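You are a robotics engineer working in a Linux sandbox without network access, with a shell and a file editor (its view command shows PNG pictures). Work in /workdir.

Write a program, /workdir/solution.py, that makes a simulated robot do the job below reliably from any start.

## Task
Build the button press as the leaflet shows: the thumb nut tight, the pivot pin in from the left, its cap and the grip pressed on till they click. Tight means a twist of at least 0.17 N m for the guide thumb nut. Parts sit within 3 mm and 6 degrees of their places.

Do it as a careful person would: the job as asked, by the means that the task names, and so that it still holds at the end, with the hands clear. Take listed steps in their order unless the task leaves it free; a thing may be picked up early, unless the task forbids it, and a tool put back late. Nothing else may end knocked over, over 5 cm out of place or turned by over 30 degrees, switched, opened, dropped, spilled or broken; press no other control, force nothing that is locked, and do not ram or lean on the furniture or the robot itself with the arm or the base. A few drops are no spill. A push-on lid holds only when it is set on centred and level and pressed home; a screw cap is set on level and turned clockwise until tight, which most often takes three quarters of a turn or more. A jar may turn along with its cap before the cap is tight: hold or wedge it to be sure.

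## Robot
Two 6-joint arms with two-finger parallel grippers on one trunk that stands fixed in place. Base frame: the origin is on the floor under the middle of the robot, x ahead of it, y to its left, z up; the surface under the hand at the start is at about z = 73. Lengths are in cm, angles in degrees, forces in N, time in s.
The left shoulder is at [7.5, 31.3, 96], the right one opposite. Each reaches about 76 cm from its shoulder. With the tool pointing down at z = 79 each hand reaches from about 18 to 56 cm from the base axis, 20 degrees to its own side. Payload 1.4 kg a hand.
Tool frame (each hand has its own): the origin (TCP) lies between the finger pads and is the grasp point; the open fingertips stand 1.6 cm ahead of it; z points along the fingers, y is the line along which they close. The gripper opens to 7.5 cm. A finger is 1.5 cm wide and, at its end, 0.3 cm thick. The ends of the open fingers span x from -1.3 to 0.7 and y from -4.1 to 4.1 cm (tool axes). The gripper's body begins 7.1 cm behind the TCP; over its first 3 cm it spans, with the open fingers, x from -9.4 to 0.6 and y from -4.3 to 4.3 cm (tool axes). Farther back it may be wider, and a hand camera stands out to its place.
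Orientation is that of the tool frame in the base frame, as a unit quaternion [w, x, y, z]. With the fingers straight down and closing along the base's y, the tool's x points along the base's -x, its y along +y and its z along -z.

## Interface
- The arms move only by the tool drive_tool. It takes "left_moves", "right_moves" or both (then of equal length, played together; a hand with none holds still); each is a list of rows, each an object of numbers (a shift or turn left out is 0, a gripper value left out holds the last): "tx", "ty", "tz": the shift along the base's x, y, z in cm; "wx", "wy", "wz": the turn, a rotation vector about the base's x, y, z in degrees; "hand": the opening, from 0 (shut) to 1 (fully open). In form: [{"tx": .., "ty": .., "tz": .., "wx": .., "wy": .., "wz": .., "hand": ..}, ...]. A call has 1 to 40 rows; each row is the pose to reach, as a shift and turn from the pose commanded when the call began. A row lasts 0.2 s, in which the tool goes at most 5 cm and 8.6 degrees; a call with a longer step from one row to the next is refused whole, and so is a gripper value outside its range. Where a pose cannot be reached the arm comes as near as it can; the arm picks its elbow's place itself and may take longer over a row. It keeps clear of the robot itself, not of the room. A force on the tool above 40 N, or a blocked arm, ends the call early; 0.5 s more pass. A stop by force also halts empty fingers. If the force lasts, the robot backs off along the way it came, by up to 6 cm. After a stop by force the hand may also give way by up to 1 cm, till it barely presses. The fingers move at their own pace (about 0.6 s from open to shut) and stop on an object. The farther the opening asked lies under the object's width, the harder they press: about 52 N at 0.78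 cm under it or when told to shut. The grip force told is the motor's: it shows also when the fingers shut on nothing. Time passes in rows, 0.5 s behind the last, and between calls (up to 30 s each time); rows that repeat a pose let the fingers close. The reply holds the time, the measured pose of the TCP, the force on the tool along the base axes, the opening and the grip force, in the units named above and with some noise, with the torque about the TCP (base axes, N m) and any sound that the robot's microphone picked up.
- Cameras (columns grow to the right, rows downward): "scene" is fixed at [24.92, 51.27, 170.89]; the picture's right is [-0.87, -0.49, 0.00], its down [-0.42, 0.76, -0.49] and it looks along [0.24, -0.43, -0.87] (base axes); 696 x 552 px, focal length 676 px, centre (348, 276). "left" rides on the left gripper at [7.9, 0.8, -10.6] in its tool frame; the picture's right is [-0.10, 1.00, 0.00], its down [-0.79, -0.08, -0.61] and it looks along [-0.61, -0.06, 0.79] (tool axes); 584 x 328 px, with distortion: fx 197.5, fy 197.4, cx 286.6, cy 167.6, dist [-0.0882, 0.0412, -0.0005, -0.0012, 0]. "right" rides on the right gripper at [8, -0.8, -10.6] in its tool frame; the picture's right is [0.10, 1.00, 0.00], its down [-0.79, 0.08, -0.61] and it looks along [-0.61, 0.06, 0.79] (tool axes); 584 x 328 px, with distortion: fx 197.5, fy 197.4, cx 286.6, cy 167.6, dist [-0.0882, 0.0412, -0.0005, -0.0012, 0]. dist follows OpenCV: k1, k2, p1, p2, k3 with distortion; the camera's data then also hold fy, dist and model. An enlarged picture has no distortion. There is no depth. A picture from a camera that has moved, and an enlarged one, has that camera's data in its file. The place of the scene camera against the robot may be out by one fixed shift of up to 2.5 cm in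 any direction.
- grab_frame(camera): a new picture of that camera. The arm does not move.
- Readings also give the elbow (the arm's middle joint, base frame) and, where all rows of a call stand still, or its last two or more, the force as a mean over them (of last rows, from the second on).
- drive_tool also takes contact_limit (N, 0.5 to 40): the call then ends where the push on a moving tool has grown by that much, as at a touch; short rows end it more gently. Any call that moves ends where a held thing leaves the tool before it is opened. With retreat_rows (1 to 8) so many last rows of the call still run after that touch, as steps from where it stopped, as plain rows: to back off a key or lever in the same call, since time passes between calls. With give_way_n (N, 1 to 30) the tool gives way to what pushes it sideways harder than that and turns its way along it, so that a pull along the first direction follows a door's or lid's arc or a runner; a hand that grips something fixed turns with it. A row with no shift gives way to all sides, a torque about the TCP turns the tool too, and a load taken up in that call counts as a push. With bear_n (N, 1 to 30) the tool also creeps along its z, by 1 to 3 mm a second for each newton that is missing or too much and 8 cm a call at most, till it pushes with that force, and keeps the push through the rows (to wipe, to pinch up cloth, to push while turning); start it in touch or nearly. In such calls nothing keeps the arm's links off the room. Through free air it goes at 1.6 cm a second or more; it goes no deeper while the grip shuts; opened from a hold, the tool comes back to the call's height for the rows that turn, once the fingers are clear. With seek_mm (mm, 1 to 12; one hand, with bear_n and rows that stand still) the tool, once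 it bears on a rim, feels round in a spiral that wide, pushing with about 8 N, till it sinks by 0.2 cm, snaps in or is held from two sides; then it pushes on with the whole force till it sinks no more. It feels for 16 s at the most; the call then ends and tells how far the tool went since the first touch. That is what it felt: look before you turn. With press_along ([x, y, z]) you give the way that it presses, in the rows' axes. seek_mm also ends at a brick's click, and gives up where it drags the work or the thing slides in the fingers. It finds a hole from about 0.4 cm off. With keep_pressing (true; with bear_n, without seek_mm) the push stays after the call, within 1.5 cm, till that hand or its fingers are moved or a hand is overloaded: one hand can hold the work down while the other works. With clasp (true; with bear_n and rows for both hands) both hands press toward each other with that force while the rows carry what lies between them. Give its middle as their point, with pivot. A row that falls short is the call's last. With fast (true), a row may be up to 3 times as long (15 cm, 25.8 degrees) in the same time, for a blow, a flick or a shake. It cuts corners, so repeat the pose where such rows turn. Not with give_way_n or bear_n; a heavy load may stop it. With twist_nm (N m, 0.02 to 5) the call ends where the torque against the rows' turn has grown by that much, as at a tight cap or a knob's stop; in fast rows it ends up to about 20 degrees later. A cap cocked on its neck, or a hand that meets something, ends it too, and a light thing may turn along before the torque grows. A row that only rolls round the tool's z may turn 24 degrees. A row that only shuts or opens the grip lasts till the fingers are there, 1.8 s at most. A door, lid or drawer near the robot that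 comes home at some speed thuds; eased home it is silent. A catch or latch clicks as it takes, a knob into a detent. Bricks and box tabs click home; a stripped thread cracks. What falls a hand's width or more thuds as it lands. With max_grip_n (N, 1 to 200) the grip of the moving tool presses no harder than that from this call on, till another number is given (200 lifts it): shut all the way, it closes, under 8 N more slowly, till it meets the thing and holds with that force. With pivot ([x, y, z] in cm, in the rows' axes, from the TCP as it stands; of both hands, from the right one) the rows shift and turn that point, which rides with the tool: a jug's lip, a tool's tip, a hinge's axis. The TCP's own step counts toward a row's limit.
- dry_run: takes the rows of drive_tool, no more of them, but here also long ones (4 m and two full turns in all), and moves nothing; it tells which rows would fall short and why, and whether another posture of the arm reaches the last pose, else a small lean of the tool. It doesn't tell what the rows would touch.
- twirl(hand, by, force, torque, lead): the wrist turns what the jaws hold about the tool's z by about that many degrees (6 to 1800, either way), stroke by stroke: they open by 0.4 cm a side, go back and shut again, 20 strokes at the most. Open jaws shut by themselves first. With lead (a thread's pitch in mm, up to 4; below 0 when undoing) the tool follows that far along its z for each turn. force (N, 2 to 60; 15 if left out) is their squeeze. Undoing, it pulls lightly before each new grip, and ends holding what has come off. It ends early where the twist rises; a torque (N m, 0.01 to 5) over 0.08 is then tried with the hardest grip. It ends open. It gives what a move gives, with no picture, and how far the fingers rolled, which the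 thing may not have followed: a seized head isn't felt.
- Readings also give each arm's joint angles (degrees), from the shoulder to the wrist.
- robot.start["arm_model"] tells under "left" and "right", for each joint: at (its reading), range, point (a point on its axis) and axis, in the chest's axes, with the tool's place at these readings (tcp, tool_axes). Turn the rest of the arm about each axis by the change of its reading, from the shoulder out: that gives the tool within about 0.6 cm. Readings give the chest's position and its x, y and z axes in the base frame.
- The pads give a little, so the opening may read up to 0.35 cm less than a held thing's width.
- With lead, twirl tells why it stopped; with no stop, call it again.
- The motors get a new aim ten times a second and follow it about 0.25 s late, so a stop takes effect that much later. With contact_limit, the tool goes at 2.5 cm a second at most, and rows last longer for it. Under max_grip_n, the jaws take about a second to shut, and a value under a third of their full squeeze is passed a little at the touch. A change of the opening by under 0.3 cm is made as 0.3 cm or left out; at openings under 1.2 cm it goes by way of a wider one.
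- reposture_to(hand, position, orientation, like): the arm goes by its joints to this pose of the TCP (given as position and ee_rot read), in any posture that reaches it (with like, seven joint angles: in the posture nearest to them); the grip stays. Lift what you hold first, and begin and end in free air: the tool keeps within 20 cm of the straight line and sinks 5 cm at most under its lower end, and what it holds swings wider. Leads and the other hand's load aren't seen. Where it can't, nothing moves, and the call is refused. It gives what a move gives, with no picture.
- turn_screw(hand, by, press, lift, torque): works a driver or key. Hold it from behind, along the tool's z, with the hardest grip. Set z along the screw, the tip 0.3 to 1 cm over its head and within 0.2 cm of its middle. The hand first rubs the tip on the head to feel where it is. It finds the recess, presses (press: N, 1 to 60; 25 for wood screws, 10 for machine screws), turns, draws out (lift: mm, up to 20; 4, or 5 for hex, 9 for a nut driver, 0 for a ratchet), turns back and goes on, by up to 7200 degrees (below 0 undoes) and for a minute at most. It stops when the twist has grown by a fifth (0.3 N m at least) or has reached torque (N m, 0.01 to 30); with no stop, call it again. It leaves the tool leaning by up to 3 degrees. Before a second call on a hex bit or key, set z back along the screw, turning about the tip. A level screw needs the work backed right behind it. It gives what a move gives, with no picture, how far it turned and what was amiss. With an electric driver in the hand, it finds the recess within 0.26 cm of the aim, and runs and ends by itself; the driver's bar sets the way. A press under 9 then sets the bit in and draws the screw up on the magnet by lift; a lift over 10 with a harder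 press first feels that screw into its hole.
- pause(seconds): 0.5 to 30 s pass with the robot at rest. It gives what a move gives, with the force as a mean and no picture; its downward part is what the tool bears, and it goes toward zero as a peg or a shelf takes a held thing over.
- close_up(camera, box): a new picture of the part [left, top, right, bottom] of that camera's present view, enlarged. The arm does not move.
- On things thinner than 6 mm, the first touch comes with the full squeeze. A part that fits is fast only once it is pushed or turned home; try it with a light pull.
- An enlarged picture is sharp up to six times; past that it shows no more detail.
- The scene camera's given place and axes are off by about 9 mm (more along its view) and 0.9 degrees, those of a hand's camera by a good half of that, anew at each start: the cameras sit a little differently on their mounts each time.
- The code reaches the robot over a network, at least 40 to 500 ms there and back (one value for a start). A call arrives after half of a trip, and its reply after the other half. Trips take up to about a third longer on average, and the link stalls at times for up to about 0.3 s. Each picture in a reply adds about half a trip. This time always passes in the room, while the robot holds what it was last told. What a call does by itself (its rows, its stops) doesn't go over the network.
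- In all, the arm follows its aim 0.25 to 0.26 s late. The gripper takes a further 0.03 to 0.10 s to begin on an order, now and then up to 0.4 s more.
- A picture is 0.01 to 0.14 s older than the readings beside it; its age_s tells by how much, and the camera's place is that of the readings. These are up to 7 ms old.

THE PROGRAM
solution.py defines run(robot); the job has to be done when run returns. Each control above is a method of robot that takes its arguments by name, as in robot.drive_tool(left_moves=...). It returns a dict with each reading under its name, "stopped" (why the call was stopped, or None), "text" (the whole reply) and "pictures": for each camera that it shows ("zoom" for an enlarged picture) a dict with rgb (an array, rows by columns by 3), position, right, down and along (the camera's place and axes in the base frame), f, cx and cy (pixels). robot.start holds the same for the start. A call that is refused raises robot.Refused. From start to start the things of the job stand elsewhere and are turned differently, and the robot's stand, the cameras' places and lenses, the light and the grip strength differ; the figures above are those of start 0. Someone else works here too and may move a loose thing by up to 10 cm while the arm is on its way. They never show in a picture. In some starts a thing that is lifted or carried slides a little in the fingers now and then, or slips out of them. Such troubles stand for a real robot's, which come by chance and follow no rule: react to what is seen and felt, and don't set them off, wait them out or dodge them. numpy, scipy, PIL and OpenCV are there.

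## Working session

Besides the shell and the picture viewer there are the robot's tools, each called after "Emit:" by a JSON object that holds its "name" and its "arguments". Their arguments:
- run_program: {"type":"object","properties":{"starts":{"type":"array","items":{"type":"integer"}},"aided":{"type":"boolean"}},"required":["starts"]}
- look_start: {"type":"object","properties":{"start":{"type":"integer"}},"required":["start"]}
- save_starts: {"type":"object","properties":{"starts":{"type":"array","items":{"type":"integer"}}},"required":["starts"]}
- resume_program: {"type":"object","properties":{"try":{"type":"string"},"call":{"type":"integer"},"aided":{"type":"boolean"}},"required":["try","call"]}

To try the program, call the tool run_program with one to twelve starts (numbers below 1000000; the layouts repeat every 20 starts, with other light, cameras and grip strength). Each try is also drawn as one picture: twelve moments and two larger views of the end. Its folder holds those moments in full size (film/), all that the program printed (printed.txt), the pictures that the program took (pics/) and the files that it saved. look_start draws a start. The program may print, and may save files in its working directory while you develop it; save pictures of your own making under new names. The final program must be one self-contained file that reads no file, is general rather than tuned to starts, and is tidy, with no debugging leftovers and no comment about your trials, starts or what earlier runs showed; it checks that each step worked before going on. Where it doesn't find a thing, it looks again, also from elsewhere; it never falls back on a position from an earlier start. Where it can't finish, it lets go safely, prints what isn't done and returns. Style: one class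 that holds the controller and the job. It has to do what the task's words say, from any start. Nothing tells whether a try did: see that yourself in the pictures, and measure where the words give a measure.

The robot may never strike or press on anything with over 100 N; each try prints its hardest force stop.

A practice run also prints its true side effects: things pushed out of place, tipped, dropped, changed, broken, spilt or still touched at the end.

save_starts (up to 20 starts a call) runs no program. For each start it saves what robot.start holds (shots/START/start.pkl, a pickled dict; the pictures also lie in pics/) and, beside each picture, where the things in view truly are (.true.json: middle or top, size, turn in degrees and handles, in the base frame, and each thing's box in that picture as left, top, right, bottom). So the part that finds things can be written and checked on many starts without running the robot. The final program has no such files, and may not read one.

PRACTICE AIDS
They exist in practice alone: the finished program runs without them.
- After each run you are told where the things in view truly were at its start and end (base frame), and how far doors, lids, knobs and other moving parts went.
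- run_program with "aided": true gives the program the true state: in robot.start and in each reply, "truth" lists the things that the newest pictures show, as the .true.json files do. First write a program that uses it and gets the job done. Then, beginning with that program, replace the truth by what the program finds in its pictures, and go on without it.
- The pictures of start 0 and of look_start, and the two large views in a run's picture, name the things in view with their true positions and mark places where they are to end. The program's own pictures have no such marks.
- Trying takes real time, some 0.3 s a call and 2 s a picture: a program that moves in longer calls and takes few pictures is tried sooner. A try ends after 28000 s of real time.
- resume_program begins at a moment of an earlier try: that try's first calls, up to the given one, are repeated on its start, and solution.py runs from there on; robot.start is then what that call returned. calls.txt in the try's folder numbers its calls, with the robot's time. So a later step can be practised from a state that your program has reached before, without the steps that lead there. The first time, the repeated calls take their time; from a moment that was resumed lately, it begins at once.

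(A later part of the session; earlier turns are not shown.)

Emit:
{"name": "run_program", "arguments": {"starts": [145,160,161,163,164,166,168,171,172,173,175,176], "aided": true}}

```text
start 145: the program ran to its end; ended at 1897 s after 1083 calls; force stops 0; side effects: none; picture: runs/055_start145/film.png
truly, at the start (base frame, cm): press frame middle [63.6, -10.0, 85.1], turned -15.0 degrees; lower die middle [61.2, 9.7, 76.4], turned -84.0 degrees; guide bush middle [33.8, 4.1, 74.8], turned -1.0 degrees; return spring middle [36.3, 32.0, 74.2], turned 33.0 degrees; press ram middle [46.9, 33.1, 78.0], turned -10.0 degrees; press lever middle [42.7, -19.4, 74.0], turned -5.0 degrees; pivot pin middle [60.6, 15.1, 77.0], turned -84.0 degrees; edge guide middle [52.9, -29.7, 74.1], turned -59.0 degrees; pivot cap middle [35.1, -29.2, 73.8], turned 150.0 degrees; lever grip middle [38.6, -41.7, 74.4], turned -132.0 degrees; guide thumb nut middle [43.2, -34.5, 73.9], turned -172.0 degrees; die block middle [60.6, 15.1, 74.6], turned -84.0 degrees; torn waist middle [39.0, -76.0, 74.7], turned -90.0 degrees; new waist middle [50.0, -76.0, 74.7], turned -90.0 degrees
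truly, at the end (base frame, cm): press frame middle [47.3, -9.6, 85.1], turned -81.0 degrees; lower die middle [42.8, -8.5, 78.9], turned -151.0 degrees; guide bush middle [42.8, -8.5, 89.5], turned -39.0 degrees; return spring middle [42.8, -8.5, 92.5], turned -7.0 degrees; press ram middle [42.8, -8.6, 89.7], turned -56.0 degrees; press lever middle [40.9, -8.9, 95.7], turned -81.0 degrees; pivot pin middle [48.3, -7.6, 95.7], turned 9.0 degrees; edge guide middle [43.8, -14.7, 79.8], turned -81.0 degrees; pivot cap middle [48.8, -10.5, 95.7], turned 9.0 degrees; lever grip middle [32.0, -10.4, 95.6], turned 100.0 degrees; guide thumb nut middle [43.9, -15.1, 80.2], turned -133.0 degrees
The press is built.

start 160: the program ran to its end; ended at 3206 s after 1875 calls; force stops 0; side effects: none; picture: runs/055_start160/film.png
truly, at the start (base frame, cm): press frame middle [53.7, 4.1, 85.1], turned -170.0 degrees; lower die middle [50.7, 23.6, 76.4], turned -101.0 degrees; guide bush middle [65.9, 26.4, 74.8], turned -135.0 degrees; return spring middle [32.4, 13.0, 74.2], turned -112.0 degrees; press ram middle [35.1, 36.2, 78.0], turned 2.0 degrees; press lever middle [40.7, -22.8, 74.0], turned -1.0 degrees; pivot pin middle [51.8, 29.0, 77.0], turned -101.0 degrees; edge guide middle [58.5, -18.9, 74.1], turned -127.0 degrees; pivot cap middle [46.7, -23.6, 73.8], turned -147.0 degrees; lever grip middle [43.1, -39.2, 74.4], turned 68.0 degrees; guide thumb nut middle [49.5, -29.1, 73.9], turned 0.0 degrees; torn waist middle [39.0, -71.0, 74.7], turned -90.0 degrees; die block middle [51.8, 29.0, 74.6], turned -101.0 degrees; new waist middle [50.0, -71.0, 74.7], turned -90.0 degrees
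truly, at the end (base frame, cm): press frame middle [47.7, -7.6, 85.1], turned -87.0 degrees; lower die middle [43.4, -6.1, 78.9], turned -173.0 degrees; guide bush middle [43.3, -6.0, 89.5], turned -159.0 degrees; return spring middle [43.2, -6.0, 92.5], turned -164.0 degrees; press ram middle [43.2, -6.0, 89.7], turned 57.0 degrees; press lever middle [41.3, -6.1, 95.7], turned -88.0 degrees; edge guide middle [43.6, -12.3, 79.8], turned -87.0 degrees; pivot cap middle [49.0, -8.6, 95.7], turned 3.0 degrees; lever grip middle [32.4, -6.5, 95.6], turned 95.0 degrees; guide thumb nut middle [43.7, -12.6, 80.2], turned 13.0 degrees
Trying again, as the die does not go in
Trying again, as the ram does not go into the spring
Trying again, as the ram does not go into the spring
Trying again, as the ram slipped out of the left hand
The press is built.

start 161: the program ran to its end; ended at 2249 s after 1465 calls; force stops 0; side effects: none; picture: runs/055_start161/film.png
truly, at the start (base frame, cm): press frame middle [51.7, -5.7, 85.1], turned -13.0 degrees; lower die middle [53.2, 13.9, 76.4], turned -87.0 degrees; guide bush middle [45.1, 13.9, 74.8], turned -98.0 degrees; return spring middle [61.7, 10.2, 74.2], turned 133.0 degrees; press ram middle [41.1, 29.5, 78.0], turned -163.0 degrees; press lever middle [35.7, -30.1, 74.0], turned 11.0 degrees; pivot pin middle [53.0, 19.4, 77.0], turned -87.0 degrees; edge guide middle [73.7, -26.5, 74.1], turned -77.0 degrees; pivot cap middle [52.7, -29.3, 73.8], turned 89.0 degrees; lever grip middle [46.2, -32.4, 74.4], turned 27.0 degrees; guide thumb nut middle [61.5, -23.9, 73.9], turned -149.0 degrees
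truly, at the end (base frame, cm): press frame middle [48.5, -7.1, 85.1], turned -78.0 degrees; lower die middle [43.9, -6.3, 78.9], turned 12.0 degrees; guide bush middle [43.9, -6.3, 89.5], turned -123.0 degrees; return spring middle [43.8, -6.2, 92.5], turned 106.0 degrees; press ram middle [43.8, -6.3, 89.7], turned 151.0 degrees; press lever middle [42.0, -6.7, 95.7], turned -78.0 degrees; pivot pin middle [49.4, -5.0, 95.7], turned -168.0 degrees; edge guide middle [45.2, -12.5, 79.8], turned -78.0 degrees; pivot cap middle [50.0, -7.9, 95.7], turned 12.0 degrees; lever grip middle [33.2, -8.7, 95.6], turned -78.0 degrees; guide thumb nut middle [45.3, -12.8, 80.2], turned -91.0 degrees
Trying again, as the pin sticks
Trying again, as the pin is nowhere to be seen
The press is built.

start 163: the program ran to its end; ended at 1843 s after 1114 calls; force stops 0; side effects: none; picture: runs/055_start163/film.png
truly, at the start (base frame, cm): press frame middle [49.3, -12.7, 85.1], turned -87.0 degrees; lower die middle [45.3, 7.1, 76.4], turned -87.0 degrees; guide bush middle [34.0, 21.4, 74.8], turned -100.0 degrees; return spring middle [29.9, -4.2, 74.2], turned 41.0 degrees; press ram middle [52.9, 21.7, 78.0], turned 144.0 degrees; press lever middle [34.8, -25.6, 74.0], turned -2.0 degrees; pivot pin middle [45.1, 12.6, 77.0], turned -87.0 degrees; edge guide middle [39.9, -54.3, 74.1], turned -12.0 degrees; pivot cap middle [49.3, -30.1, 73.8], turned 38.0 degrees; lever grip middle [56.9, -38.7, 74.4], turned 19.0 degrees; guide thumb nut middle [32.7, -42.9, 73.9], turned -13.0 degrees; pink coat button middle [56.2, 48.2, 74.2], turned 146.0 degrees; blue coat button middle [56.3, 52.5, 74.2], turned -82.0 degrees; black coat button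 middle [60.5, 48.1, 74.2], turned 12.0 degrees; teal coat button middle [60.3, 52.4, 74.2], turned -28.0 degrees; die block middle [45.1, 12.6, 74.6], turned -87.0 degrees
truly, at the end (base frame, cm): press frame middle [49.4, -12.6, 85.1], turned -88.0 degrees; lower die middle [45.1, -11.0, 78.9], turned 27.0 degrees; guide bush middle [45.1, -11.0, 89.5], turned -149.0 degrees; return spring middle [45.1, -10.9, 92.5], turned -10.0 degrees; press ram middle [45.1, -10.9, 89.7], turned 106.0 degrees; press lever middle [43.1, -11.2, 95.7], turned -88.0 degrees; pivot pin middle [50.7, -10.7, 95.7], turned -178.0 degrees; edge guide middle [45.3, -17.3, 79.8], turned -88.0 degrees; pivot cap middle [50.8, -13.6, 95.7], turned 2.0 degrees; lever grip middle [34.1, -11.5, 95.6], turned -91.0 degrees; guide thumb nut middle [45.3, -17.6, 80.2], turned 33.0 degrees
Trying again, as the pin sticks
Trying again, as the lever does not sit well
The press is built.

start 164: the program ran to its end; ended at 2846 s after 1661 calls; force stops 1, the hardest at 40 N; side effects: none; picture: runs/055_start164/film.png
truly, at the start (base frame, cm): press frame middle [52.7, -7.7, 85.1], turned 168.0 degrees; lower die middle [55.6, 12.5, 76.4], turned -73.0 degrees; guide bush middle [37.9, 23.2, 74.8], turned -123.0 degrees; return spring middle [35.0, 4.1, 74.2], turned -68.0 degrees; press ram middle [67.5, 24.3, 78.0], turned -103.0 degrees; press lever middle [36.9, -27.3, 74.0], turned 2.0 degrees; pivot pin middle [53.9, 17.8, 77.0], turned -73.0 degrees; edge guide middle [72.0, -46.7, 74.1], turned 36.0 degrees; pivot cap middle [54.9, -26.8, 73.8], turned 25.0 degrees; lever grip middle [58.3, -35.4, 74.4], turned -27.0 degrees; guide thumb nut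 middle [45.7, -26.8, 73.9], turned -115.0 degrees
truly, at the end (base frame, cm): press frame middle [44.9, -8.7, 85.1], turned -85.0 degrees; lower die middle [35.1, -8.3, 77.7], turned 100.0 degrees; guide bush middle [40.6, -7.2, 89.5], turned -133.0 degrees; return spring middle [40.6, -7.3, 92.5], turned -68.0 degrees; press ram middle [40.6, -7.2, 89.7], turned -154.0 degrees; press lever middle [38.6, -7.4, 95.7], turned -85.0 degrees; pivot pin middle [46.1, -6.6, 95.7], turned 5.0 degrees; edge guide middle [41.0, -13.6, 79.8], turned -86.0 degrees; pivot cap middle [46.3, -9.6, 95.7], turned 5.0 degrees; lever grip middle [29.6, -8.1, 95.6], turned -85.0 degrees; guide thumb nut middle [41.1, -13.8, 80.2], turned -113.0 degrees; die block middle [53.4, 18.5, 74.6], turned -76.0 degrees
Trying again, as the spring slipped out of the left hand
Trying again, as the guide slipped out of the right hand
Trying again, as the guide or its place is not seen
Trying again, as the guide slipped out of the right hand
Trying again, as the nut slipped out of the right hand
Trying again, as the pin sticks
Trying again, as the die is not at its place
CRASH solution.py", line 2923, in persist
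    self.recover(trouble)
    ~~~~~~~~~~~~^^^^^^^^^
  File "solution.py", line 3099, in recover
    if s.troubles>PATIENCE: raise RuntimeError('too many troubles')
                            ^^^^^^^^^^^^^^^^^^^^^^^^^^^^^^^^^^^^^^^
RuntimeError: too many troubles

start 166: the program ran to its end; ended at 1637 s after 972 calls; force stops 0; side effects: none; picture: runs/055_start166/film.png
truly, at the start (base frame, cm): press frame middle [59.2, -26.2, 85.1], turned -12.0 degrees; lower die middle [55.7, 4.3, 76.4], turned -79.0 degrees; guide bush middle [41.4, 5.5, 74.8], turned 66.0 degrees; return spring middle [28.6, -5.5, 74.2], turned 37.0 degrees; press ram middle [46.2, 13.4, 78.0], turned 60.0 degrees; press lever middle [35.6, -31.1, 74.0], turned 3.0 degrees; pivot pin middle [54.7, 9.7, 77.0], turned -79.0 degrees; edge guide middle [66.3, -48.2, 74.1], turned -58.0 degrees; pivot cap middle [41.0, -17.9, 73.8], turned -30.0 degrees; lever grip middle [37.1, -48.1, 74.4], turned -71.0 degrees; guide thumb nut middle [52.3, -43.8, 73.9], turned 140.0 degrees; pink coat button middle [56.2, 43.2, 74.2], turned 146.0 degrees; blue coat button middle [56.3, 47.5, 74.2], turned -82.0 degrees; black coat button middle [60.5, 43.1, 74.2], turned 12.0 degrees; teal coat button middle [60.3, 47.4, 74.2], turned -28.0 degrees; shallow button tray middle [60.5, 47.5, 73.8], turned -90.0 degrees
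truly, at the end (base frame, cm): press frame middle [46.8, -13.7, 85.1], turned -89.0 degrees; lower die middle [42.5, -12.0, 78.9], turned -97.0 degrees; guide bush middle [42.5, -12.1, 89.5], turned 16.0 degrees; return spring middle [42.3, -12.1, 92.5], turned -15.0 degrees; press ram middle [42.4, -12.1, 89.7], turned 37.0 degrees; press lever middle [40.5, -12.1, 95.7], turned -89.0 degrees; pivot pin middle [48.1, -11.8, 95.7], turned 1.0 degrees; edge guide middle [42.6, -18.3, 79.8], turned -89.0 degrees; pivot cap middle [48.2, -14.7, 95.7], turned 1.0 degrees; lever grip middle [31.6, -12.3, 95.6], turned -90.0 degrees; guide thumb nut middle [42.7, -18.6, 80.2], turned 175.0 degrees
Trying again, as the pin slipped out of the left hand
The press is built.

start 168: the program ran to its end; ended at 1375 s after 1021 calls; force stops 0; side effects: none; picture: runs/055_start168/film.png
truly, at the start (base frame, cm): press frame middle [53.9, 0.5, 85.1], turned -90.0 degrees; lower die middle [53.8, 25.8, 76.4], turned -57.0 degrees; guide bush middle [68.0, 18.2, 74.8], turned 65.0 degrees; return spring middle [33.0, 36.1, 74.2], turned -37.0 degrees; press ram middle [43.0, 35.0, 78.0], turned 120.0 degrees; press lever middle [34.7, -15.4, 74.0], turned 28.0 degrees; pivot pin middle [50.9, 30.4, 77.0], turned -57.0 degrees; edge guide middle [55.4, -22.5, 74.1], turned -77.0 degrees; pivot cap middle [61.3, -16.2, 73.8], turned 31.0 degrees; lever grip middle [42.0, -30.2, 74.4], turned 123.0 degrees; guide thumb nut middle [45.2, -18.1, 73.9], turned -73.0 degrees; die block middle [50.9, 30.4, 74.6], turned -57.0 degrees; torn waist middle [39.0, -71.0, 74.7], turned -90.0 degrees; new waist middle [50.0, -71.0, 74.7], turned -90.0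 degrees
truly, at the end (base frame, cm): press frame middle [45.9, -9.2, 85.1], turned -90.0 degrees; lower die middle [53.8, 25.8, 76.4], turned -57.0 degrees; guide bush middle [68.0, 18.2, 74.8], turned 65.0 degrees; return spring middle [33.0, 36.1, 74.2], turned -37.0 degrees; press ram middle [43.0, 35.0, 78.0], turned 120.0 degrees; press lever middle [49.5, -31.9, 74.0], turned -30.0 degrees; pivot pin middle [50.9, 30.4, 77.0], turned -57.0 degrees; edge guide middle [43.5, -49.4, 74.1], turned -133.0 degrees; pivot cap middle [61.3, -16.2, 73.8], turned 31.0 degrees; lever grip middle [42.0, -30.2, 74.4], turned 123.0 degrees; guide thumb nut middle [55.8, -34.7, 73.9], turned -97.0 degrees
Trying again, as the die could not be taken
Trying again, as the die could not be taken
Trying again, as the die could not be taken
Trying again, as the die could not be taken
Trying again, as the die could not be taken
Stopped, as the die could not be taken
Not done: die, guide, nut, bush, spring, ram, lever, pin, cap, grip

start 171: the program ran to its end; ended at 2007 s after 1301 calls; force stops 0; side effects: none; picture: runs/055_start171/film.png
truly, at the start (base frame, cm): press frame middle [65.4, -14.0, 85.1], turned -92.0 degrees; lower die middle [55.7, 18.9, 76.4], turned -104.0 degrees; guide bush middle [38.1, 18.3, 74.8], turned -114.0 degrees; return spring middle [42.3, -9.7, 74.2], turned -27.0 degrees; press ram middle [62.5, 28.8, 78.0], turned -42.0 degrees; press lever middle [32.5, -24.1, 74.0], turned -6.0 degrees; pivot pin middle [57.1, 24.2, 77.0], turned -104.0 degrees; edge guide middle [53.4, 7.2, 74.1], turned -171.0 degrees; pivot cap middle [37.0, -14.0, 73.8], turned 0.0 degrees; lever grip middle [59.0, -41.0, 74.4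], turned 118.0 degrees; guide thumb nut middle [48.3, -20.8, 73.9], turned -177.0 degrees; torn waist middle [39.0, -76.0, 74.7], turned -90.0 degrees
truly, at the end (base frame, cm): press frame middle [48.3, -11.5, 85.1], turned -86.0 degrees; lower die middle [43.9, -10.0, 78.9], turned -26.0 degrees; guide bush middle [43.9, -10.0, 89.5], turned -150.0 degrees; return spring middle [43.8, -10.0, 92.5], turned 49.0 degrees; press ram middle [43.9, -10.0, 89.7], turned -88.0 degrees; press lever middle [42.0, -10.1, 95.7], turned -86.0 degrees; pivot pin middle [49.5, -9.5, 95.7], turned -176.0 degrees; edge guide middle [44.4, -16.3, 79.8], turned -86.0 degrees; pivot cap middle [49.7, -12.5, 95.7], turned 4.0 degrees; lever grip middle [33.0, -10.7, 95.6], turned 96.0 degrees; guide thumb nut middle [44.4, -16.6, 80.2], turned 178.0 degrees
Trying again, as the die does not go in
The press is built.

start 172: the program ran to its end; ended at 1759 s after 1064 calls; force stops 0; side effects: none; picture: runs/055_start172/film.png
truly, at the start (base frame, cm): press frame middle [54.0, -9.7, 85.1], turned -91.0 degrees; lower die middle [47.6, 16.0, 76.4], turned -117.0 degrees; guide bush middle [38.1, 2.4, 74.8], turned 161.0 degrees; return spring middle [53.1, 6.9, 74.2], turned -116.0 degrees; press ram middle [59.6, 26.8, 78.0], turned 88.0 degrees; press lever middle [41.1, -35.8, 74.0], turned -2.0 degrees; pivot pin middle [50.1, 20.9, 77.0], turned -117.0 degrees; edge guide middle [59.1, -28.4, 74.1], turned 142.0 degrees; pivot cap middle [42.8, -23.5, 73.8], turned -103.0 degrees; lever grip middle [51.7, -53.9, 74.4], turned -112.0 degrees; guide thumb nut middle [58.4, -36.2, 73.9], turned -70.0 degrees; die block middle [50.1, 20.9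, 74.6], turned -117.0 degrees; pink coat button middle [61.2, 53.2, 74.2], turned 146.0 degrees; blue coat button middle [61.3, 57.5, 74.2], turned -82.0 degrees; torn waist middle [39.0, -81.0, 74.7], turned -90.0 degrees
truly, at the end (base frame, cm): press frame middle [46.3, -10.1, 85.1], turned -84.0 degrees; lower die middle [41.9, -8.8, 78.9], turned -153.0 degrees; guide bush middle [41.8, -8.7, 89.5], turned 111.0 degrees; return spring middle [41.8, -8.6, 92.5], turned -119.0 degrees; press ram middle [41.8, -8.7, 89.7], turned 56.0 degrees; press lever middle [39.9, -9.0, 95.7], turned -84.0 degrees; pivot pin middle [47.4, -8.1, 95.7], turned -174.0 degrees; edge guide middle [42.5, -15.0, 79.8], turned -84.0 degrees; pivot cap middle [47.7, -11.0, 95.7], turned 6.0 degrees; lever grip middle [30.9, -9.9, 95.6], turned -85.0 degrees; guide thumb nut middle [42.5, -15.3, 80.2], turned -14.0 degrees
The press is built.

start 173: the program ran to its end; ended at 2464 s after 1344 calls; force stops 0; side effects: none; picture: runs/055_start173/film.png
truly, at the start (base frame, cm): press frame middle [66.9, -31.0, 85.1], turned -81.0 degrees; lower die middle [51.6, 8.4, 76.4], turned -67.0 degrees; guide bush middle [36.2, 33.5, 74.8], turned -135.0 degrees; return spring middle [37.9, 28.0, 74.2], turned -30.0 degrees; press ram middle [44.1, 28.5, 78.0], turned 171.0 degrees; press lever middle [38.0, -26.7, 74.0], turned -1.0 degrees; pivot pin middle [49.5, 13.5, 77.0], turned -67.0 degrees; edge guide middle [38.3, -5.3, 74.1], turned -66.0 degrees; pivot cap middle [43.6, -33.0, 73.8], turned 122.0 degrees; lever grip middle [44.2, -42.3, 74.4], turned 168.0 degrees; guide thumb nut middle [29.7, -38.6, 73.9], turned 57.0 degrees;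 die block middle [49.5, 13.5, 74.6], turned -67.0 degrees
truly, at the end (base frame, cm): press frame middle [48.1, -10.6, 85.1], turned -86.0 degrees; lower die middle [43.8, -9.1, 78.9], turned -83.0 degrees; guide bush middle [43.7, -9.1, 89.5], turned 179.0 degrees; return spring middle [43.7, -9.1, 92.5], turned -77.0 degrees; press ram middle [43.7, -9.1, 89.7], turned 125.0 degrees; press lever middle [41.8, -9.2, 95.7], turned -86.0 degrees; pivot pin middle [49.3, -8.6, 95.7], turned -176.0 degrees; edge guide middle [44.2, -15.4, 79.8], turned -86.0 degrees; pivot cap middle [49.5, -11.5, 95.7], turned 4.0 degrees; lever grip middle [32.8, -9.9, 95.6], turned -86.0 degrees; guide thumb nut middle [44.2, -15.7, 80.2], turned 3.0 degrees
Trying again, as the pin sticks
Trying again, as the pin sticks
The press is built.

start 175: the program ran to its end; ended at 1634 s after 911 calls; force stops 0; side effects: none; picture: runs/055_start175/film.png
truly, at the start (base frame, cm): press frame middle [52.6, -16.3, 85.1], turned -79.0 degrees; lower die middle [45.0, 1.7, 76.4], turned -114.0 degrees; guide bush middle [45.9, 20.4, 74.8], turned -98.0 degrees; return spring middle [60.1, 26.6, 74.2], turned 177.0 degrees; press ram middle [58.4, 13.9, 78.0], turned -147.0 degrees; press lever middle [34.6, -44.0, 74.0], turned 17.0 degrees; pivot pin middle [47.3, 6.7, 77.0], turned -114.0 degrees; edge guide middle [44.2, -37.2, 74.1], turned 140.0 degrees; pivot cap middle [66.5, -33.7, 73.8], turned 165.0 degrees; lever grip middle [58.5, -42.4, 74.4], turned 90.0 degrees; guide thumb nut middle [53.4, -33.8, 73.9], turned 26.0 degrees; pink coat button middle [61.2, 43.2, 74.2], turned 146.0 degrees; blue coat button middle [61.3, 47.5, 74.2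], turned -82.0 degrees; black coat button middle [65.5, 43.1, 74.2], turned 12.0 degrees; teal coat button middle [65.3, 47.4, 74.2], turned -28.0 degrees; shallow button tray middle [65.5, 47.5, 73.8], turned -90.0 degrees
truly, at the end (base frame, cm): press frame middle [47.9, -14.9, 85.1], turned -87.0 degrees; lower die middle [43.5, -13.4, 78.9], turned 10.0 degrees; guide bush middle [43.6, -13.4, 89.5], turned -122.0 degrees; return spring middle [43.5, -13.4, 92.5], turned 129.0 degrees; press ram middle [43.6, -13.4, 89.7], turned -174.0 degrees; press lever middle [41.6, -13.5, 95.7], turned -87.0 degrees; pivot pin middle [49.1, -13.0, 95.7], turned 3.0 degrees; edge guide middle [43.8, -19.6, 79.8], turned -87.0 degrees; lever grip middle [32.6, -13.9, 95.6], turned -90.0 degrees; guide thumb nut middle [43.9, -19.9, 80.2], turned 56.0 degrees
The press is built.

start 176: the program ran to its end; ended at 1790 s after 1046 calls; force stops 0; side effects: none; picture: runs/055_start176/film.png
truly, at the start (base frame, cm): press frame middle [55.1, -12.9, 85.1], turned -2.0 degrees; lower die middle [51.3, 4.0, 76.4], turned -94.0 degrees; guide bush middle [50.9, 24.2, 74.8], turned 82.0 degrees; return spring middle [36.5, 13.7, 74.2], turned -118.0 degrees; press ram middle [38.2, 28.6, 78.0], turned -142.0 degrees; press lever middle [34.6, -31.0, 74.0], turned -6.0 degrees; pivot pin middle [51.8, 9.5, 77.0], turned -94.0 degrees; edge guide middle [27.6, -13.2, 74.1], turned 139.0 degrees; pivot cap middle [37.8, -13.0, 73.8], turned 56.0 degrees; lever grip middle [30.7, -46.8, 74.4], turned 118.0 degrees; guide thumb nut middle [47.7, -42.8, 73.9], turned 169.0 degrees; die block middle [51.8, 9.5, 74.6], turned -94.0 degrees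; leaflet middle [71.0, 21.1, 86.3], turned -86.0 degrees
truly, at the end (base frame, cm): press frame middle [47.1, -13.5, 85.1], turned -89.0 degrees; lower die middle [42.8, -11.8, 78.9], turned 28.0 degrees; guide bush middle [42.8, -11.7, 89.5], turned 62.0 degrees; return spring middle [42.7, -11.7, 92.5], turned -170.0 degrees; press ram middle [42.8, -11.7, 89.7], turned 160.0 degrees; press lever middle [40.9, -11.9, 95.7], turned -89.0 degrees; pivot pin middle [48.4, -11.6, 95.7], turned 1.0 degrees; edge guide middle [42.8, -18.1, 79.8], turned -89.0 degrees; pivot cap middle [48.4, -14.6, 95.7], turned 1.0 degrees; lever grip middle [31.9, -12.0, 95.6], turned -89.0 degrees; guide thumb nut middle [42.9, -18.4, 80.2], turned -154.0 degrees
Trying again, as the pin sticks
The press is built.
```

```bash
cd /workdir; grep -n -A32 -m1 "STEP die" runs/055_start168/log.txt | sed 's/lag.*//' | cut -c1-230
```

```text
135:[#304 t=461 real=705 cpu=107] STEP die
136-[#304 t=461 real=706 cpu=107] plan die left 40 w 2.4 skew 0 cost 1.8 None
137-   v198 die loose 0.82 None
138-[#306 t=474 real=710 cpu=108] forget ['die'] None
139-[#306 t=474 real=710 cpu=108] take left die False gap 4.4 [-24.  50.  90.  36.  39. -97.]
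140-   v199 scene frame ok 0.69 [ 0.    0.   -0.   -0.   -0.   -0.01]
141-   v201 block loose 0.83 [-0.01 -0.    0.08]
142-   v202 pin loose 0.73 [-0.01 -0.    0.02]
143-   v203 ram loose 0.75 [-0.01  0.01  0.05]
144-   v204 spring loose 0.62 [0.01 0.05 0.  ]
145-   v205 bush loose 0.76 [-0.01 -0.    0.03]
146-   v206 guide loose 0.59 [-0.   -0.01 -0.17]
147-[#318 t=482 real=729 cpu=112] survey 11 pics; sought ['die'] errors {'guide': 1.5, 'lever': 1.5} frame [ 46.53  -8.35 -89.45] ([45.9, -9.2], -90.0, 0)
148-[#318 t=482 real=729 cpu=112] plan die left 40 w 2.4 skew 0 cost 2.8 None
149-   v210 die loose 0.81 None
150-[#320 t=496 real=733 cpu=112] forget ['die'] None
151-[#320 t=496 real=733 cpu=112] take left die False gap 4.4 [-25.  50.  90.  36.  40. -97.]
152-   v211 scene frame ok 0.69 [ 0.    0.   -0.   -0.   -0.   -0.01]
153-   v213 block loose 0.83 [-0.01 -0.    0.09]
154-   v214 pin loose 0.72 [-0.01 -0.    0.02]
155-   v215 ram loose 0.75 [-0.01 -0.    0.05]
156-   v216 spring loose 0.62 [-0.03 -0.05  0.  ]
157-   v217 bush loose 0.75 [-0.   -0.    0.03]
158-   v218 guide loose 0.60 [-0.   -0.01 -0.17]
159-[#332 t=503 real=751 cpu=116] survey 11 pics; sought ['die'] errors {'guide': 1.5, 'lever': 1.5} frame [ 46.53  -8.36 -89.46] ([45.9, -9.2], -90.0, 0)
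160-[#332 t=503 real=752 cpu=117] plan die left 40 w 2.4 skew 0 cost 3.8 None
161-   v222 die loose 0.82 None
162-[#334 t=517 real=757 cpu=117] forget ['die'] None
163-[#334 t=517 real=757 cpu=117] take left die False gap 4.4 [-24.  50.  90.  35.  40. -97.]
164-   v223 scene frame ok 0.69 [ 0.  0. -0. -0. -0. -0.]
165-   v225 block loose 0.83 [-0.01 -0.    0.09]
166-   v226 pin loose 0.72 [-0.01  0.    0.02]
167-   v227 ram loose 0.75 [-0.01  0.    0.05]
```

```bash
cd /workdir; grep -n "STEP\|TROUBLE\|forget\|stopped\|snap\|press " runs/055_start164/log.txt | sed -n '/STEP cap/,$p' | cut -c1-260; cat dev/spy.py
```

```text
1382:[#1423 t=2475 real=3141 cpu=564] STEP cap
1384:   ! #1424 drive_tool None ['hardest press of base, trunk or arm so far: 36 N']
1386:   ! #1426 drive_tool None ['hardest press of base, trunk or arm so far: 36 N']
1388:   ! #1428 drive_tool None ['hardest press of base, trunk or arm so far: 36 N']
1389:   ! #1429 drive_tool None ['hardest press of base, trunk or arm so far: 36 N']
1390:   ! #1430 drive_tool None ['hardest press of base, trunk or arm so far: 36 N']
1391:   ! #1431 drive_tool None ['hardest press of base, trunk or arm so far: 36 N']
1393:   ! #1432 drive_tool None ['hardest press of base, trunk or arm so far: 36 N']
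1394:   ! #1433 drive_tool None ['hardest press of base, trunk or arm so far: 36 N']
1397:   ! #1435 drive_tool None ['hardest press of base, trunk or arm so far: 36 N']
1398:   ! #1436 drive_tool None ['hardest press of base, trunk or arm so far: 36 N']
1399:   ! #1437 drive_tool None ['hardest press of base, trunk or arm so far: 36 N']
1404:   ! #1442 drive_tool None ['hardest press of base, trunk or arm so far: 36 N']
1405:   ! #1443 drive_tool None ['hardest press of base, trunk or arm so far: 36 N']
1406:   ! #1444 drive_tool None ['hardest press of base, trunk or arm so far: 36 N']
1407:   ! #1445 drive_tool None ['hardest press of base, trunk or arm so far: 36 N']
1408:   ! #1446 drive_tool None ['hardest press of base, trunk or arm so far: 36 N']
1414:   ! #1451 drive_tool None ['hardest press of base, trunk or arm so far: 36 N']
1416:   ! #1453 drive_tool None ['hardest press of base, trunk or arm so far: 36 N']
1417:   ! #1454 drive_tool None ['hardest press of base, trunk or arm so far: 36 N']
1418:   ! #1455 drive_tool None ['hardest press of base, trunk or arm so far: 36 N']
1419:   ! #1456 drive_tool None ['hardest press of base, trunk or arm so far: 36 N']
1420:   ! #1457 drive_tool None ['hardest press of base, trunk or arm so far: 36 N']
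1422:   ! #1458 drive_tool None ['hardest press of base, trunk or arm so far: 36 N']
1423:   ! #1459 drive_tool None ['hardest press of base, trunk or arm so far: 36 N']
1428:   ! #1464 drive_tool None ['hardest press of base, trunk or arm so far: 36 N']
1429:   ! #1465 drive_tool None ['hardest press of base, trunk or arm so far: 36 N']
1430:   ! #1466 drive_tool None ['hardest press of base, trunk or arm so far: 36 N']
1431:   ! #1467 drive_tool None ['hardest press of base, trunk or arm so far: 36 N']
1433:   ! #1468 drive_tool None ['hardest press of base, trunk or arm so far: 36 N']
1436:   ! #1469 drive_tool None ['hardest press of base, trunk or arm so far: 36 N']
1439:   ! #1470 drive_tool None ['hardest press of base, trunk or arm so far: 36 N']
1440:   press True l at [-3.83  6.06 22.75] q [ -24.   45.  121.  -81.  -63. -105.] maxlead [4.4 1.3 1.7 3.2 2.5 2. ] r at [ 4.03  5.57 23.32] q [  3.  43.  84.  56.  69. -86.] maxlead [3.7 0.7 0.9 1.3 1.7 1.1]
1441:   ! #1471 drive_tool None ['hardest press of base, trunk or arm so far: 36 N']
1442:   press True l at [-3.59  5.85 22.77] q [ -25.   45.  121.  -81.  -63. -106.] maxlead [7.1 2.5 2.3 4.7 3.1 2.3] r at [ 4.12  5.53 23.38] q [  3.  43.  85.  56.  69. -86.] maxlead [6.2 1.2 1.1 1.1 3.2 1.3]
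1443:   ! #1472 drive_tool None ['heard: snap', 'hardest press of base, trunk or arm so far: 36 N']
1444:   press True l at [-3.6   5.84 22.77] q [ -25.   45.  121.  -81.  -63. -106.] maxlead [9.  2.5 2.3 5.3 3.  2.4] r at [ 3.9   5.53 23.29] q [  3.  44.  85.  56.  70. -86.] maxlead [8.5 0.1 0.8 1.5 3.3 1.3]
1445:[#1472 t=2560 real=3264 cpu=569] press ['right', 'left'] None
1446:   ! #1473 drive_tool None ['hardest press of base, trunk or arm so far: 36 N']
1447:   ! #1474 drive_tool None ['hardest press of base, trunk or arm so far: 36 N']
1448:   ! #1475 drive_tool None ['hardest press of base, trunk or arm so far: 36 N']
1449:   ! #1476 drive_tool None ['hardest press of base, trunk or arm so far: 36 N']
1450:   ! #1477 drive_tool None ['hardest press of base, trunk or arm so far: 36 N']
1451:   ! #1478 drive_tool None ['hardest press of base, trunk or arm so far: 36 N']
1454:   ! #1479 drive_tool None ['hardest press of base, trunk or arm so far: 36 N']
1455:   ! #1480 drive_tool None ['hardest press of base, trunk or arm so far: 36 N']
1460:[#1484 t=2581 real=3289 cpu=572] STEP grip
1462:   ! #1485 drive_tool None ['hardest press of base, trunk or arm so far: 36 N']
1464:   ! #1487 drive_tool None ['hardest press of base, trunk or arm so far: 36 N']
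1465:   ! #1488 drive_tool None ['hardest press of base, trunk or arm so far: 36 N']
1467:   ! #1490 drive_tool None ['hardest press of base, trunk or arm so far: 36 N']
1468:   ! #1491 drive_tool None ['hardest press of base, trunk or arm so far: 36 N']
1469:   ! #1492 drive_tool None ['hardest press of base, trunk or arm so far: 36 N']
1470:   ! #1493 drive_tool None ['hardest press of base, trunk or arm so far: 36 N']
1472:   ! #1494 drive_tool None ['hardest press of base, trunk or arm so far: 36 N']
1473:   ! #1495 drive_tool None ['hardest press of base, trunk or arm so far: 36 N']
1476:   ! #1497 drive_tool None ['hardest press of base, trunk or arm so far: 36 N']
1478:   ! #1499 drive_tool None ['hardest press of base, trunk or arm so far: 36 N']
1479:   ! #1500 drive_tool None ['hardest press of base, trunk or arm so far: 36 N']
1480:   ! #1501 drive_tool None ['hardest press of base, trunk or arm so far: 36 N']
1481:   ! #1502 drive_tool None ['hardest press of base, trunk or arm so far: 36 N']
1484:   ! #1503 drive_tool None ['hardest press of base, trunk or arm so far: 36 N']
1485:   ! #1504 drive_tool None ['hardest press of base, trunk or arm so far: 36 N']
1487:   ! #1506 drive_tool None ['hardest press of base, trunk or arm so far: 36 N']
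1488:   ! #1507 drive_tool None ['hardest press of base, trunk or arm so far: 36 N']
1489:   ! #1508 drive_tool None ['hardest press of base, trunk or arm so far: 36 N']
1491:   ! #1510 drive_tool None ['hardest press of base, trunk or arm so far: 36 N']
1492:   ! #1511 drive_tool None ['hardest press of base, trunk or arm so far: 36 N']
1493:   ! #1512 drive_tool None ['hardest press of base, trunk or arm so far: 36 N']
1494:   ! #1513 drive_tool None ['hardest press of base, trunk or arm so far: 36 N']
1496:   ! #1514 drive_tool None ['hardest press of base, trunk or arm so far: 36 N']
1497:   ! #1515 drive_tool None ['hardest press of base, trunk or arm so far: 36 N']
1500:   ! #1517 drive_tool None ['hardest press of base, trunk or arm so far: 36 N']
1501:   ! #1518 drive_tool None ['hardest press of base, trunk or arm so far: 36 N']
1502:   ! #1519 drive_tool None ['hardest press of base, trunk or arm so far: 36 N']
1509:   ! #1526 drive_tool None ['hardest press of base, trunk or arm so far: 36 N']
1510:   ! #1527 drive_tool None ['hardest press of base, trunk or arm so far: 36 N']
1511:   ! #1528 drive_tool None ['hardest press of base, trunk or arm so far: 36 N']
1512:   ! #1529 drive_tool None ['hardest press of base, trunk or arm so far: 36 N']
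1513:   ! #1530 drive_tool None ['hardest press of base, trunk or arm so far: 36 N']
1521:   ! #1537 drive_tool None ['hardest press of base, trunk or arm so far: 36 N']
1522:   ! #1538 drive_tool None ['hardest press of base, trunk or arm so far: 36 N']
1523:   ! #1539 drive_tool None ['hardest press of base, trunk or arm so far: 36 N']
1524:   ! #1540 drive_tool None ['hardest press of base, trunk or arm so far: 36 N']
1526:   ! #1541 drive_tool None ['hardest press of base, trunk or arm so far: 36 N']
1534:   ! #1548 drive_tool None ['hardest press of base, trunk or arm so far: 36 N']
1536:   ! #1549 drive_tool None ['hardest press of base, trunk or arm so far: 36 N']
1545:   ! #1556 drive_tool None ['hardest press of base, trunk or arm so far: 36 N']
1546:   ! #1557 drive_tool None ['hardest press of base, trunk or arm so far: 36 N']
1547:   ! #1558 drive_tool None ['hardest press of base, trunk or arm so far: 36 N']
1549:   ! #1559 drive_tool None ['hardest press of base, trunk or arm so far: 36 N']
1550:   ! #1560 drive_tool None ['hardest press of base, trunk or arm so far: 36 N']
1551:   ! #1561 drive_tool None ['hardest press of base, trunk or arm so far: 36 N']
1555:   ! #1564 drive_tool None ['hardest press of base, trunk or arm so far: 36 N']
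1557:   ! #1566 drive_tool None ['hardest press of base, trunk or arm so far: 36 N']
1558:   ! #1567 drive_tool None ['hardest press of base, trunk or arm so far: 36 N']
1559:   ! #1568 drive_tool None ['hardest press of base, trunk or arm so far: 36 N']
1561:   ! #1570 drive_tool None ['hardest press of base, trunk or arm so far: 36 N']
1562:   ! #1571 drive_tool None ['hardest press of base, trunk or arm so far: 36 N']
1563:   ! #1572 drive_tool None ['hardest press of base, trunk or arm so far: 36 N']
1564:   ! #1573 drive_tool None ['hardest press of base, trunk or arm so far: 36 N']
1565:   ! #1574 drive_tool None ['hardest press of base, trunk or arm so far: 36 N']
1567:   ! #1575 drive_tool None ['hardest press of base, trunk or arm so far: 36 N']
1568:   ! #1576 drive_tool None ['hardest press of base, trunk or arm so far: 36 N']
1569:   press True l at [ -0.67 -13.44  23.13] q [ -82.   26.  110.   24.   60. -105.] maxlead [4.8 3.2 5.4 7.1 7.4 6.7] r at [11.31 -4.83  5.3 ] q [ 14.  26. 123.  17.   6. -25.] maxlead [0.1 4.8 3.  2.9 4.2 0.7]
1570:   ! #1577 drive_tool None ['heard: snap', 'hardest press of base, trunk or arm so far: 36 N']
1571:   press True l at [ -0.64 -13.51  23.08] q [ -82.   26.  109.   25.   60. -104.] maxlead [5.7 4.4 6.1 7.6 9.3 6.8] r at [11.11 -4.84  5.33] q [ 14.  26. 123.  17.   5. -25.] maxlead [0.  6.3 3.9 4.5 5.3 0.8]
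1572:[#1577 t=2714 real=3460 cpu=584] press ['left', 'right'] None
1573:   ! #1578 drive_tool None ['hardest press of base, trunk or arm so far: 36 N']
1574:   ! #1579 drive_tool None ['hardest press of base, trunk or arm so far: 36 N']
1575:   ! #1580 drive_tool None ['hardest press of base, trunk or arm so far: 36 N']
1576:   ! #1581 drive_tool None ['hardest press of base, trunk or arm so far: 36 N']
1577:[#1581 t=2719 real=3470 cpu=584] snap_grip [] True
1578:   ! #1582 drive_tool None ['hardest press of base, trunk or arm so far: 36 N']
1579:   ! #1583 drive_tool None ['hardest press of base, trunk or arm so far: 36 N']
1580:   ! #1584 drive_tool None ['hardest press of base, trunk or arm so far: 36 N']
1584:   ! #1587 drive_tool None ['hardest press of base, trunk or arm so far: 36 N']
1586:   ! #1589 drive_tool None ['hardest press of base, trunk or arm so far: 36 N']
1587:   ! #1590 drive_tool None ['hardest press of base, trunk or arm so far: 36 N']
1588:   ! #1591 drive_tool None ['hardest press of base, trunk or arm so far: 36 N']
1589:   ! #1592 drive_tool None ['hardest press of base, trunk or arm so far: 36 N']
1590:   ! #1593 drive_tool None ['hardest press of base, trunk or arm so far: 36 N']
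1591:   ! #1594 drive_tool None ['hardest press of base, trunk or arm so far: 36 N']
1592:   ! #1595 drive_tool None ['hardest press of base, trunk or arm so far: 36 N']
1593:   ! #1596 drive_tool None ['hardest press of base, trunk or arm so far: 36 N']
1594:   ! #1597 drive_tool None ['hardest press of base, trunk or arm so far: 36 N']
1601:   ! #1600 drive_tool None ['hardest press of base, trunk or arm so far: 36 N']
1605:[#1603 t=2763 real=3506 cpu=591] STEP die
1606:   ! #1604 drive_tool None ['hardest press of base, trunk or arm so far: 36 N']
1609:   ! #1607 drive_tool None ['hardest press of base, trunk or arm so far: 36 N']
1612:   ! #1610 drive_tool None ['hardest press of base, trunk or arm so far: 36 N']
1615:   ! #1613 drive_tool None ['hardest press of base, trunk or arm so far: 36 N']
1618:[#1615 t=2780 real=3525 cpu=596] forget ['die'] None
1619:[#1615 t=2780 real=3525 cpu=596] see_seated TROUBLE the die is not at its place
1620:[#1615 t=2780 real=3525 cpu=596] TROUBLE die the die is not at its place
1622:   ! #1616 drive_tool None ['hardest press of base, trunk or arm so far: 36 N']
1625:   ! #1620 drive_tool None ['hardest press of base, trunk or arm so far: 36 N']
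1628:   ! #1623 drive_tool None ['hardest press of base, trunk or arm so far: 36 N']
1631:   ! #1626 drive_tool None ['hardest press of base, trunk or arm so far: 36 N']
1634:   ! #1629 drive_tool None ['hardest press of base, trunk or arm so far: 36 N']
1637:[#1631 t=2806 real=3551 cpu=603] forget ['die'] None
1638:[#1631 t=2806 real=3551 cpu=603] see_seated TROUBLE the die is not at its place
1639:   ! #1632 drive_tool None ['hardest press of base, trunk or arm so far: 36 N']
1640:   ! #1660 drive_tool None ['hardest press of base, trunk or arm so far: 36 N']
1643:[#1661 t=2846 real=3603 cpu=626] STEP die
1647:[#1661 t=2846 real=3611 cpu=634] TROUBLE die there was no way to take the die
import pickle,time,os,sys
np.set_printoptions(precision=2,suppress=True,linewidth=170)
GY=180
NAMES={'die':'lower die','guide':'edge guide','nut':'guide thumb nut','bush':'guide bush','spring':'return spring','ram':'press ram','lever':'press lever','pin':'pivot pin','cap':'pivot cap','grip':'lever grip','block':'die block'}
LOG=open('log.txt','a',buffering=1) if __name__!='offline' else sys.stdout
def log(*a): print(*a,file=LOG)
class Tap:
    def __init__(s,r): s.r=r;s.start=r.start;s.Refused=r.Refused;s.n=0;s.truth={};s.t=0;s.pics=0;s.real=0;s.eat(r.start)
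    def eat(s,r):
        for t in r.get('truth',[]) or []: s.truth[t['name']]=t
        s.t=r.get('t',s.t)
    def __getattr__(s,k):
        if k.startswith('__'): raise AttributeError(k)
        def f(**a):
            s.n+=1;t0=time.time();r=getattr(s.r,k)(**a);s.real+=time.time()-t0;s.eat(r);s.pics+=k in('close_up','grab_frame')
            e=[l[:260] for l in r['text'].split('\n') if l.strip() and not l.startswith(('left_','right_','chest','t:')) and 'joints allow' not in l and 'stops so far' not in l] if k not in('close_up','grab_frame') else []
            if e or r.get('stopped'): log(f'   ! #{s.n} {k}',r.get('stopped'),e)
            return r
        return f
_fit=fit;LAST={}
def fit(shape,T,v,trust,widths=(4,2,1)):
    m=_fit(shape,T,v,trust,widths)
    if 'id' in v:
        d=v['id']['fits'];k=len(shape['edges'])
        if k not in d or m.score>d[k][0]:
            e=outline(shape,m.pose,v);d[k]=(m.score,np.float32(project(v,apply(m.pose,e[:,:3]))),inverse(v['camera'])@m.pose)
    return m
class Spy(PressBuilder):
    def __init__(s,robot):
        s.shots=[];s.t0=time.time();super().__init__(Tap(robot))
    def say(s,*a): log(f'[#{s.robot.n} t={s.robot.t:.0f} real={time.time()-s.t0:.0f} cpu={time.process_time():.0f}]',*a)
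    def look(s,name,point=None,radius=0.):
        v=super().look(name,point,radius);n=len(s.shots);os.makedirs('v',exist_ok=True)
        cv2.imwrite(f'v/{n:03d}.png',v['rgb'][...,::-1])
        v['id']=dict(n=n,call=s.robot.n,name=name,f=v['f'],centre=v['centre'],camera=v['camera'],fits={},by=sys._getframe(1).f_code.co_name,gap=dict(s.gap),read=dict(s.read),mounts=s.mounts,frame=None if s.frame_anchor is None else s.frame(),truth=dict(s.robot.truth),held={h:(n,inverse(s.camera(h))@s.load(h)) for h,(n,_) in s.held.items()},seated=dict(s.seated))
        s.shots.append(v['id']);return v
    def see_frame(s,view,*r):
        a=inverse(view['camera'])@s.frame();ok=super().see_frame(view,*r);d=between(a@shift(0,2,15),inverse(view['camera'])@s.frame()@shift(0,2,15))
        log(f"   v{view['id']['n']} {view['name']} frame {'ok' if ok else 'FAILED'} {max([f[0] for f in view['id']['fits'].values()],default=0):.2f}",d);return ok
    def dump(s): pickle.dump(s.shots,open('shots.pkl','wb'))
    def checkpoint(s,tag):
        d={k:v for k,v in s.__dict__.items() if k not in('robot','shots','t0','homed')};d['_truth']=s.robot.truth;d['_n']=s.robot.n
        os.makedirs('cp',exist_ok=True);pickle.dump({k:(v if k!='fixtures' else [tuple(b) for b in v]) for k,v in d.items()},open(f'cp/{tag}.pkl','wb'));s.say('CHECKPOINT',tag,'call',s.robot.n)
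    def restore(s,path):
        d=pickle.load(open(path,'rb'));s.robot.truth=d.pop('_truth');s.robot.n=d.pop('_n');s.__dict__.update(d);s.last_seen=s.last_seen if isinstance(s.last_seen,dict) else {};s.fixtures=[Box(*b) for b in s.fixtures];s.troubles=0;s.failed={h:[] for h in SIDE}
        n=6*len(BLOCKS)-len(s.state);s.state=np.pad(s.state,(0,n));s.spread=np.pad(s.spread,(0,n))
    def true_frame(s):
        t=s.robot.truth['press frame'];return pose(turn(2,t['yaw']),[*t['centre'][:2],73])@shift(-FRAME_MIDDLE)
    def true_parts(s):
        for k,n in NAMES.items():
            t=s.robot.truth.get(n)
            if not t or k in s.seated or k in [n for n,_ in s.held.values()]: continue
            c=np.array(t['centre']);R=turn(2,t['yaw'])
            if k=='block': s.loose[k]=pose(turn(2,t['yaw']+(90 if t['size'][0]<t['size'][1] else 0)),[c[0],c[1],73])
            elif k=='guide': s.loose[k]=pose(R,[c[0],c[1],73])@shift(.35,0,0)
            elif k=='lever': s.loose[k]=pose(turn(2,t['yaw']),[c[0],c[1],73])@shift(0,7.6,0)
            elif k=='grip': s.loose[k]=shift(c[0],c[1],73)@pose(turn(2,t['yaw']+GY))@RESTS['grip'][0]
            else: s.loose[k]=shift(c-[0,0,PARTS[k].height/2])
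def resumed(robot,path):
    st=robot.start;d=pickle.load(open(path,'rb'));st['pictures']=d['lens'];s=Spy(robot);s.restore(path);return s
def best(view): return max([f[0] for f in view['id']['fits'].values()],default=0)
def _wrap(name,fn):
    base=getattr(PressBuilder,name,None)
    if base: setattr(Spy,name,lambda s,*a,**k: fn(s,lambda:base(s,*a,**k),*a,**k))
def _loose(s,f,name,a,view,*r):
    T=f();log(f"   v{view['id']['n']} {name} loose {best(view):.2f}",None if T is None else T[:3,3]-a[:3,3]);return T
def _dumping(tag):
    def g(s,f,*a,**k):
        try: return f()
        except Trouble as e:
            if __name__!='offline': s.args=[[tuple(b) for b in x] if isinstance(x,list) and x and isinstance(x[0],Box) else x for x in a];s.checkpoint(f'fail_{tag}_{s.robot.n}')
            raise
    return g
_wrap('travel',_dumping('travel'))
def _held(s,f,hand,camera=None):
    a=s.load(hand);ok=f();b=s.load(hand);v=s.shots[-1];R=s.frame()[:3,:3].T
    log(f"   v{v['n']} {v['name']} held {ok} {best(dict(id=v)):.2f}",R@(b[:3,3]-a[:3,3]),R@rotvec(b[:3,:3]@a[:3,:3].T));return ok
def _focus(s,f,camera,*a):
    ok=f();v=s.shots[-1];log(f"   v{v['n']} {camera} focus {s.focus} {ok} {best(dict(id=v)):.2f}",s.state[BLOCKS['focus']]);return ok
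_wrap('see_focus',_focus)
def _settle(s,f,hand,T,*a,**k):
    n=s.robot.n;e=f();(s.robot.n-n>2) and log(f'   settle in {s.robot.n-n}');return e
def _stroke(s,f,hand,seat,keys):
    b=s.off_seat(hand,seat);e=f();log(f'   #{s.robot.n} {sys._getframe(2).f_code.co_name}',b[:3],'->',e,'lag',*s.lag[hand][:,:4].round(1));return e
def _plan(s,f,name,*a):
    L=_dumping('plan')(s,f,name,*a);c,h,g,k,p=L;s.say('plan',name,h,round(angle(g[:3,2],-Z)),'w',width_of(name,g),'skew',k,'cost',round(c,1),None if p is None else (p[:2,3],p[2,:3].round(1)));return L
def _take(s,f,hand,name,grasp,*a):
    ok=f();s.say('take',hand,name,ok,'gap',s.gap[hand],s.joints(hand).round());return ok
for n,fn in dict(see_loose=_loose,see_held=_held,settle=_settle,stroke=_stroke,plan=_plan,take=_take).items(): _wrap(n,fn)
def rel(s,name):
    t=s.robot.truth[NAMES[name]];return apply(inverse(s.true_frame()),t['centre']),t.get('tilt'),t['yaw']
def tf(s):
    t=s.robot.truth.get('press frame');return t and (t['centre'][:2],t['yaw'],t.get('tilt'))
def _step(s,f):
    name=s.to_do()[0];s.say('STEP',name)
    try: f()
    except Trouble as e: s.say('TROUBLE',name,e);raise
    s.say('DONE',name,s.robot.truth and rel(s,name));s.checkpoint(name+'2'*('grip' in s.fast and name=='die'))
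def _haul(s,f,way):
    s.say('haul from',stance_of(s.frame()),tf(s),'to',way[-1],len(way));f();s.say('hauled',stance_of(s.frame()),tf(s))
def _hg(s,f,way):
    h,g,c=f();s.say('  grasp',h,g[:3,3],'tilt',angle(g[:3,2],-Z).round(),'spin',heading(g[:3,1]).round(),c,'to',way[c-1],'effort',s.haul_loads(h,frame_at(way[:c],73.),g)[1].max().round(2));return h,g,c
def _survey(s,f):
    n=len(s.shots);m=s.missing();f();e={}
    if s.robot.truth:
        L=s.loose;s.loose={};s.true_parts();T,s.loose=s.loose,L
        e={k:round(float(d),1) for k in L if k in T and (d:=np.linalg.norm(apply(L[k],middle_of(k))-apply(T[k],middle_of(k))))>1.5}
    s.say('survey',len(s.shots)-n,'pics; sought',m,'errors',e,'frame',stance_of(s.frame()),tf(s))
def _mark(tag):
    def g(s,f,*a,**k): r=f();s.checkpoint(tag);return r
    return g
def _tell(tag):
    def g(s,f,*a,**k):
        try: r=f()
        except Trouble as e: s.say(tag,'TROUBLE',e);raise
        s.say(tag,[x for x in a if isinstance(x,(str,Exception))],r if not isinstance(r,tuple) else r[0]);return r
    return g
for n,fn in dict(do_step=_step,haul=_haul,haul_grasp=_hg,survey=_survey,get_ready=_mark('ready'),bring_home=_mark('home'),
  **{k:_tell(k) for k in 'see_seated tighten_nut snap_cap snap_grip press recover forget find_frame inspect_loose set_down lay_down tumble refute enter lower retake leave'.split()}).items(): _wrap(n,fn)
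_push=PressBuilder.push
def push(s,hand,T,*a,**k):
    ok=_push(s,hand,T,*a,**k)
    if sys._getframe(1).f_code.co_name=='drag': log('   drag',ok,'off',between(T if T.ndim==2 else T[-1],s.tool(hand)).round(1),'lead',s.lead(hand).round(1),'F',a[1][-1].round(),a[2][-1].round(1),'gap',s.gap[hand])
    return ok
Spy.push=push
_drive=PressBuilder.drive
def drive(s,aims,gaps=None,**o):
    ok=_drive(s,aims,gaps,**o);by=sys._getframe(1).f_code.co_name
    if by=='press': log('   press',ok,*[f"{k[0]} at {apply(inverse(s.frame()),s.tool(k)[:3,3])} q {s.joints(k).round()} maxlead {np.abs(joints_for(k,aims[k])[0]-s.read[k]).max(0).round(1)}" for k in SIDE])
    return ok
Spy.drive=drive
def guarded(s,f):
    import traceback
    try: f()
    except Exception: log(traceback.format_exc());print('CRASH',traceback.format_exc()[-300:])
    finally: s.say('END');s.dump()
PATIENCE=7
_recover=Spy.recover
def recover(s,t):
    s.troubles=getattr(s,'troubles',0)+1
    if s.troubles>PATIENCE: raise RuntimeError('too many troubles')
    return _recover(s,t)
Spy.recover=recover
_ready,_home=Spy.get_ready,Spy.bring_home
Spy.get_ready=lambda s: None if s.loose else _ready(s)
def _home2(s):
    if s.seated and not getattr(s,'homed',False): s.homed=True;return
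    s.homed=True;return _home(s)
Spy.bring_home=_home2
_wrap('centre_lever',_tell('centre_lever'));_wrap('take_bearings',_tell('take_bearings'))

_wrap('shove',_tell('shove'))
_shoving=PressBuilder.shoving
def shoving(s,hand,name,way):
    w,h,tools=r=_shoving(s,hand,name,way)
    if np.isfinite(w): log('   shoving',h,round(heading(way)),round(w,1),apply(tools,FINGERTIP)[1:].round(1).tolist())
    return r
Spy.shoving=shoving
```

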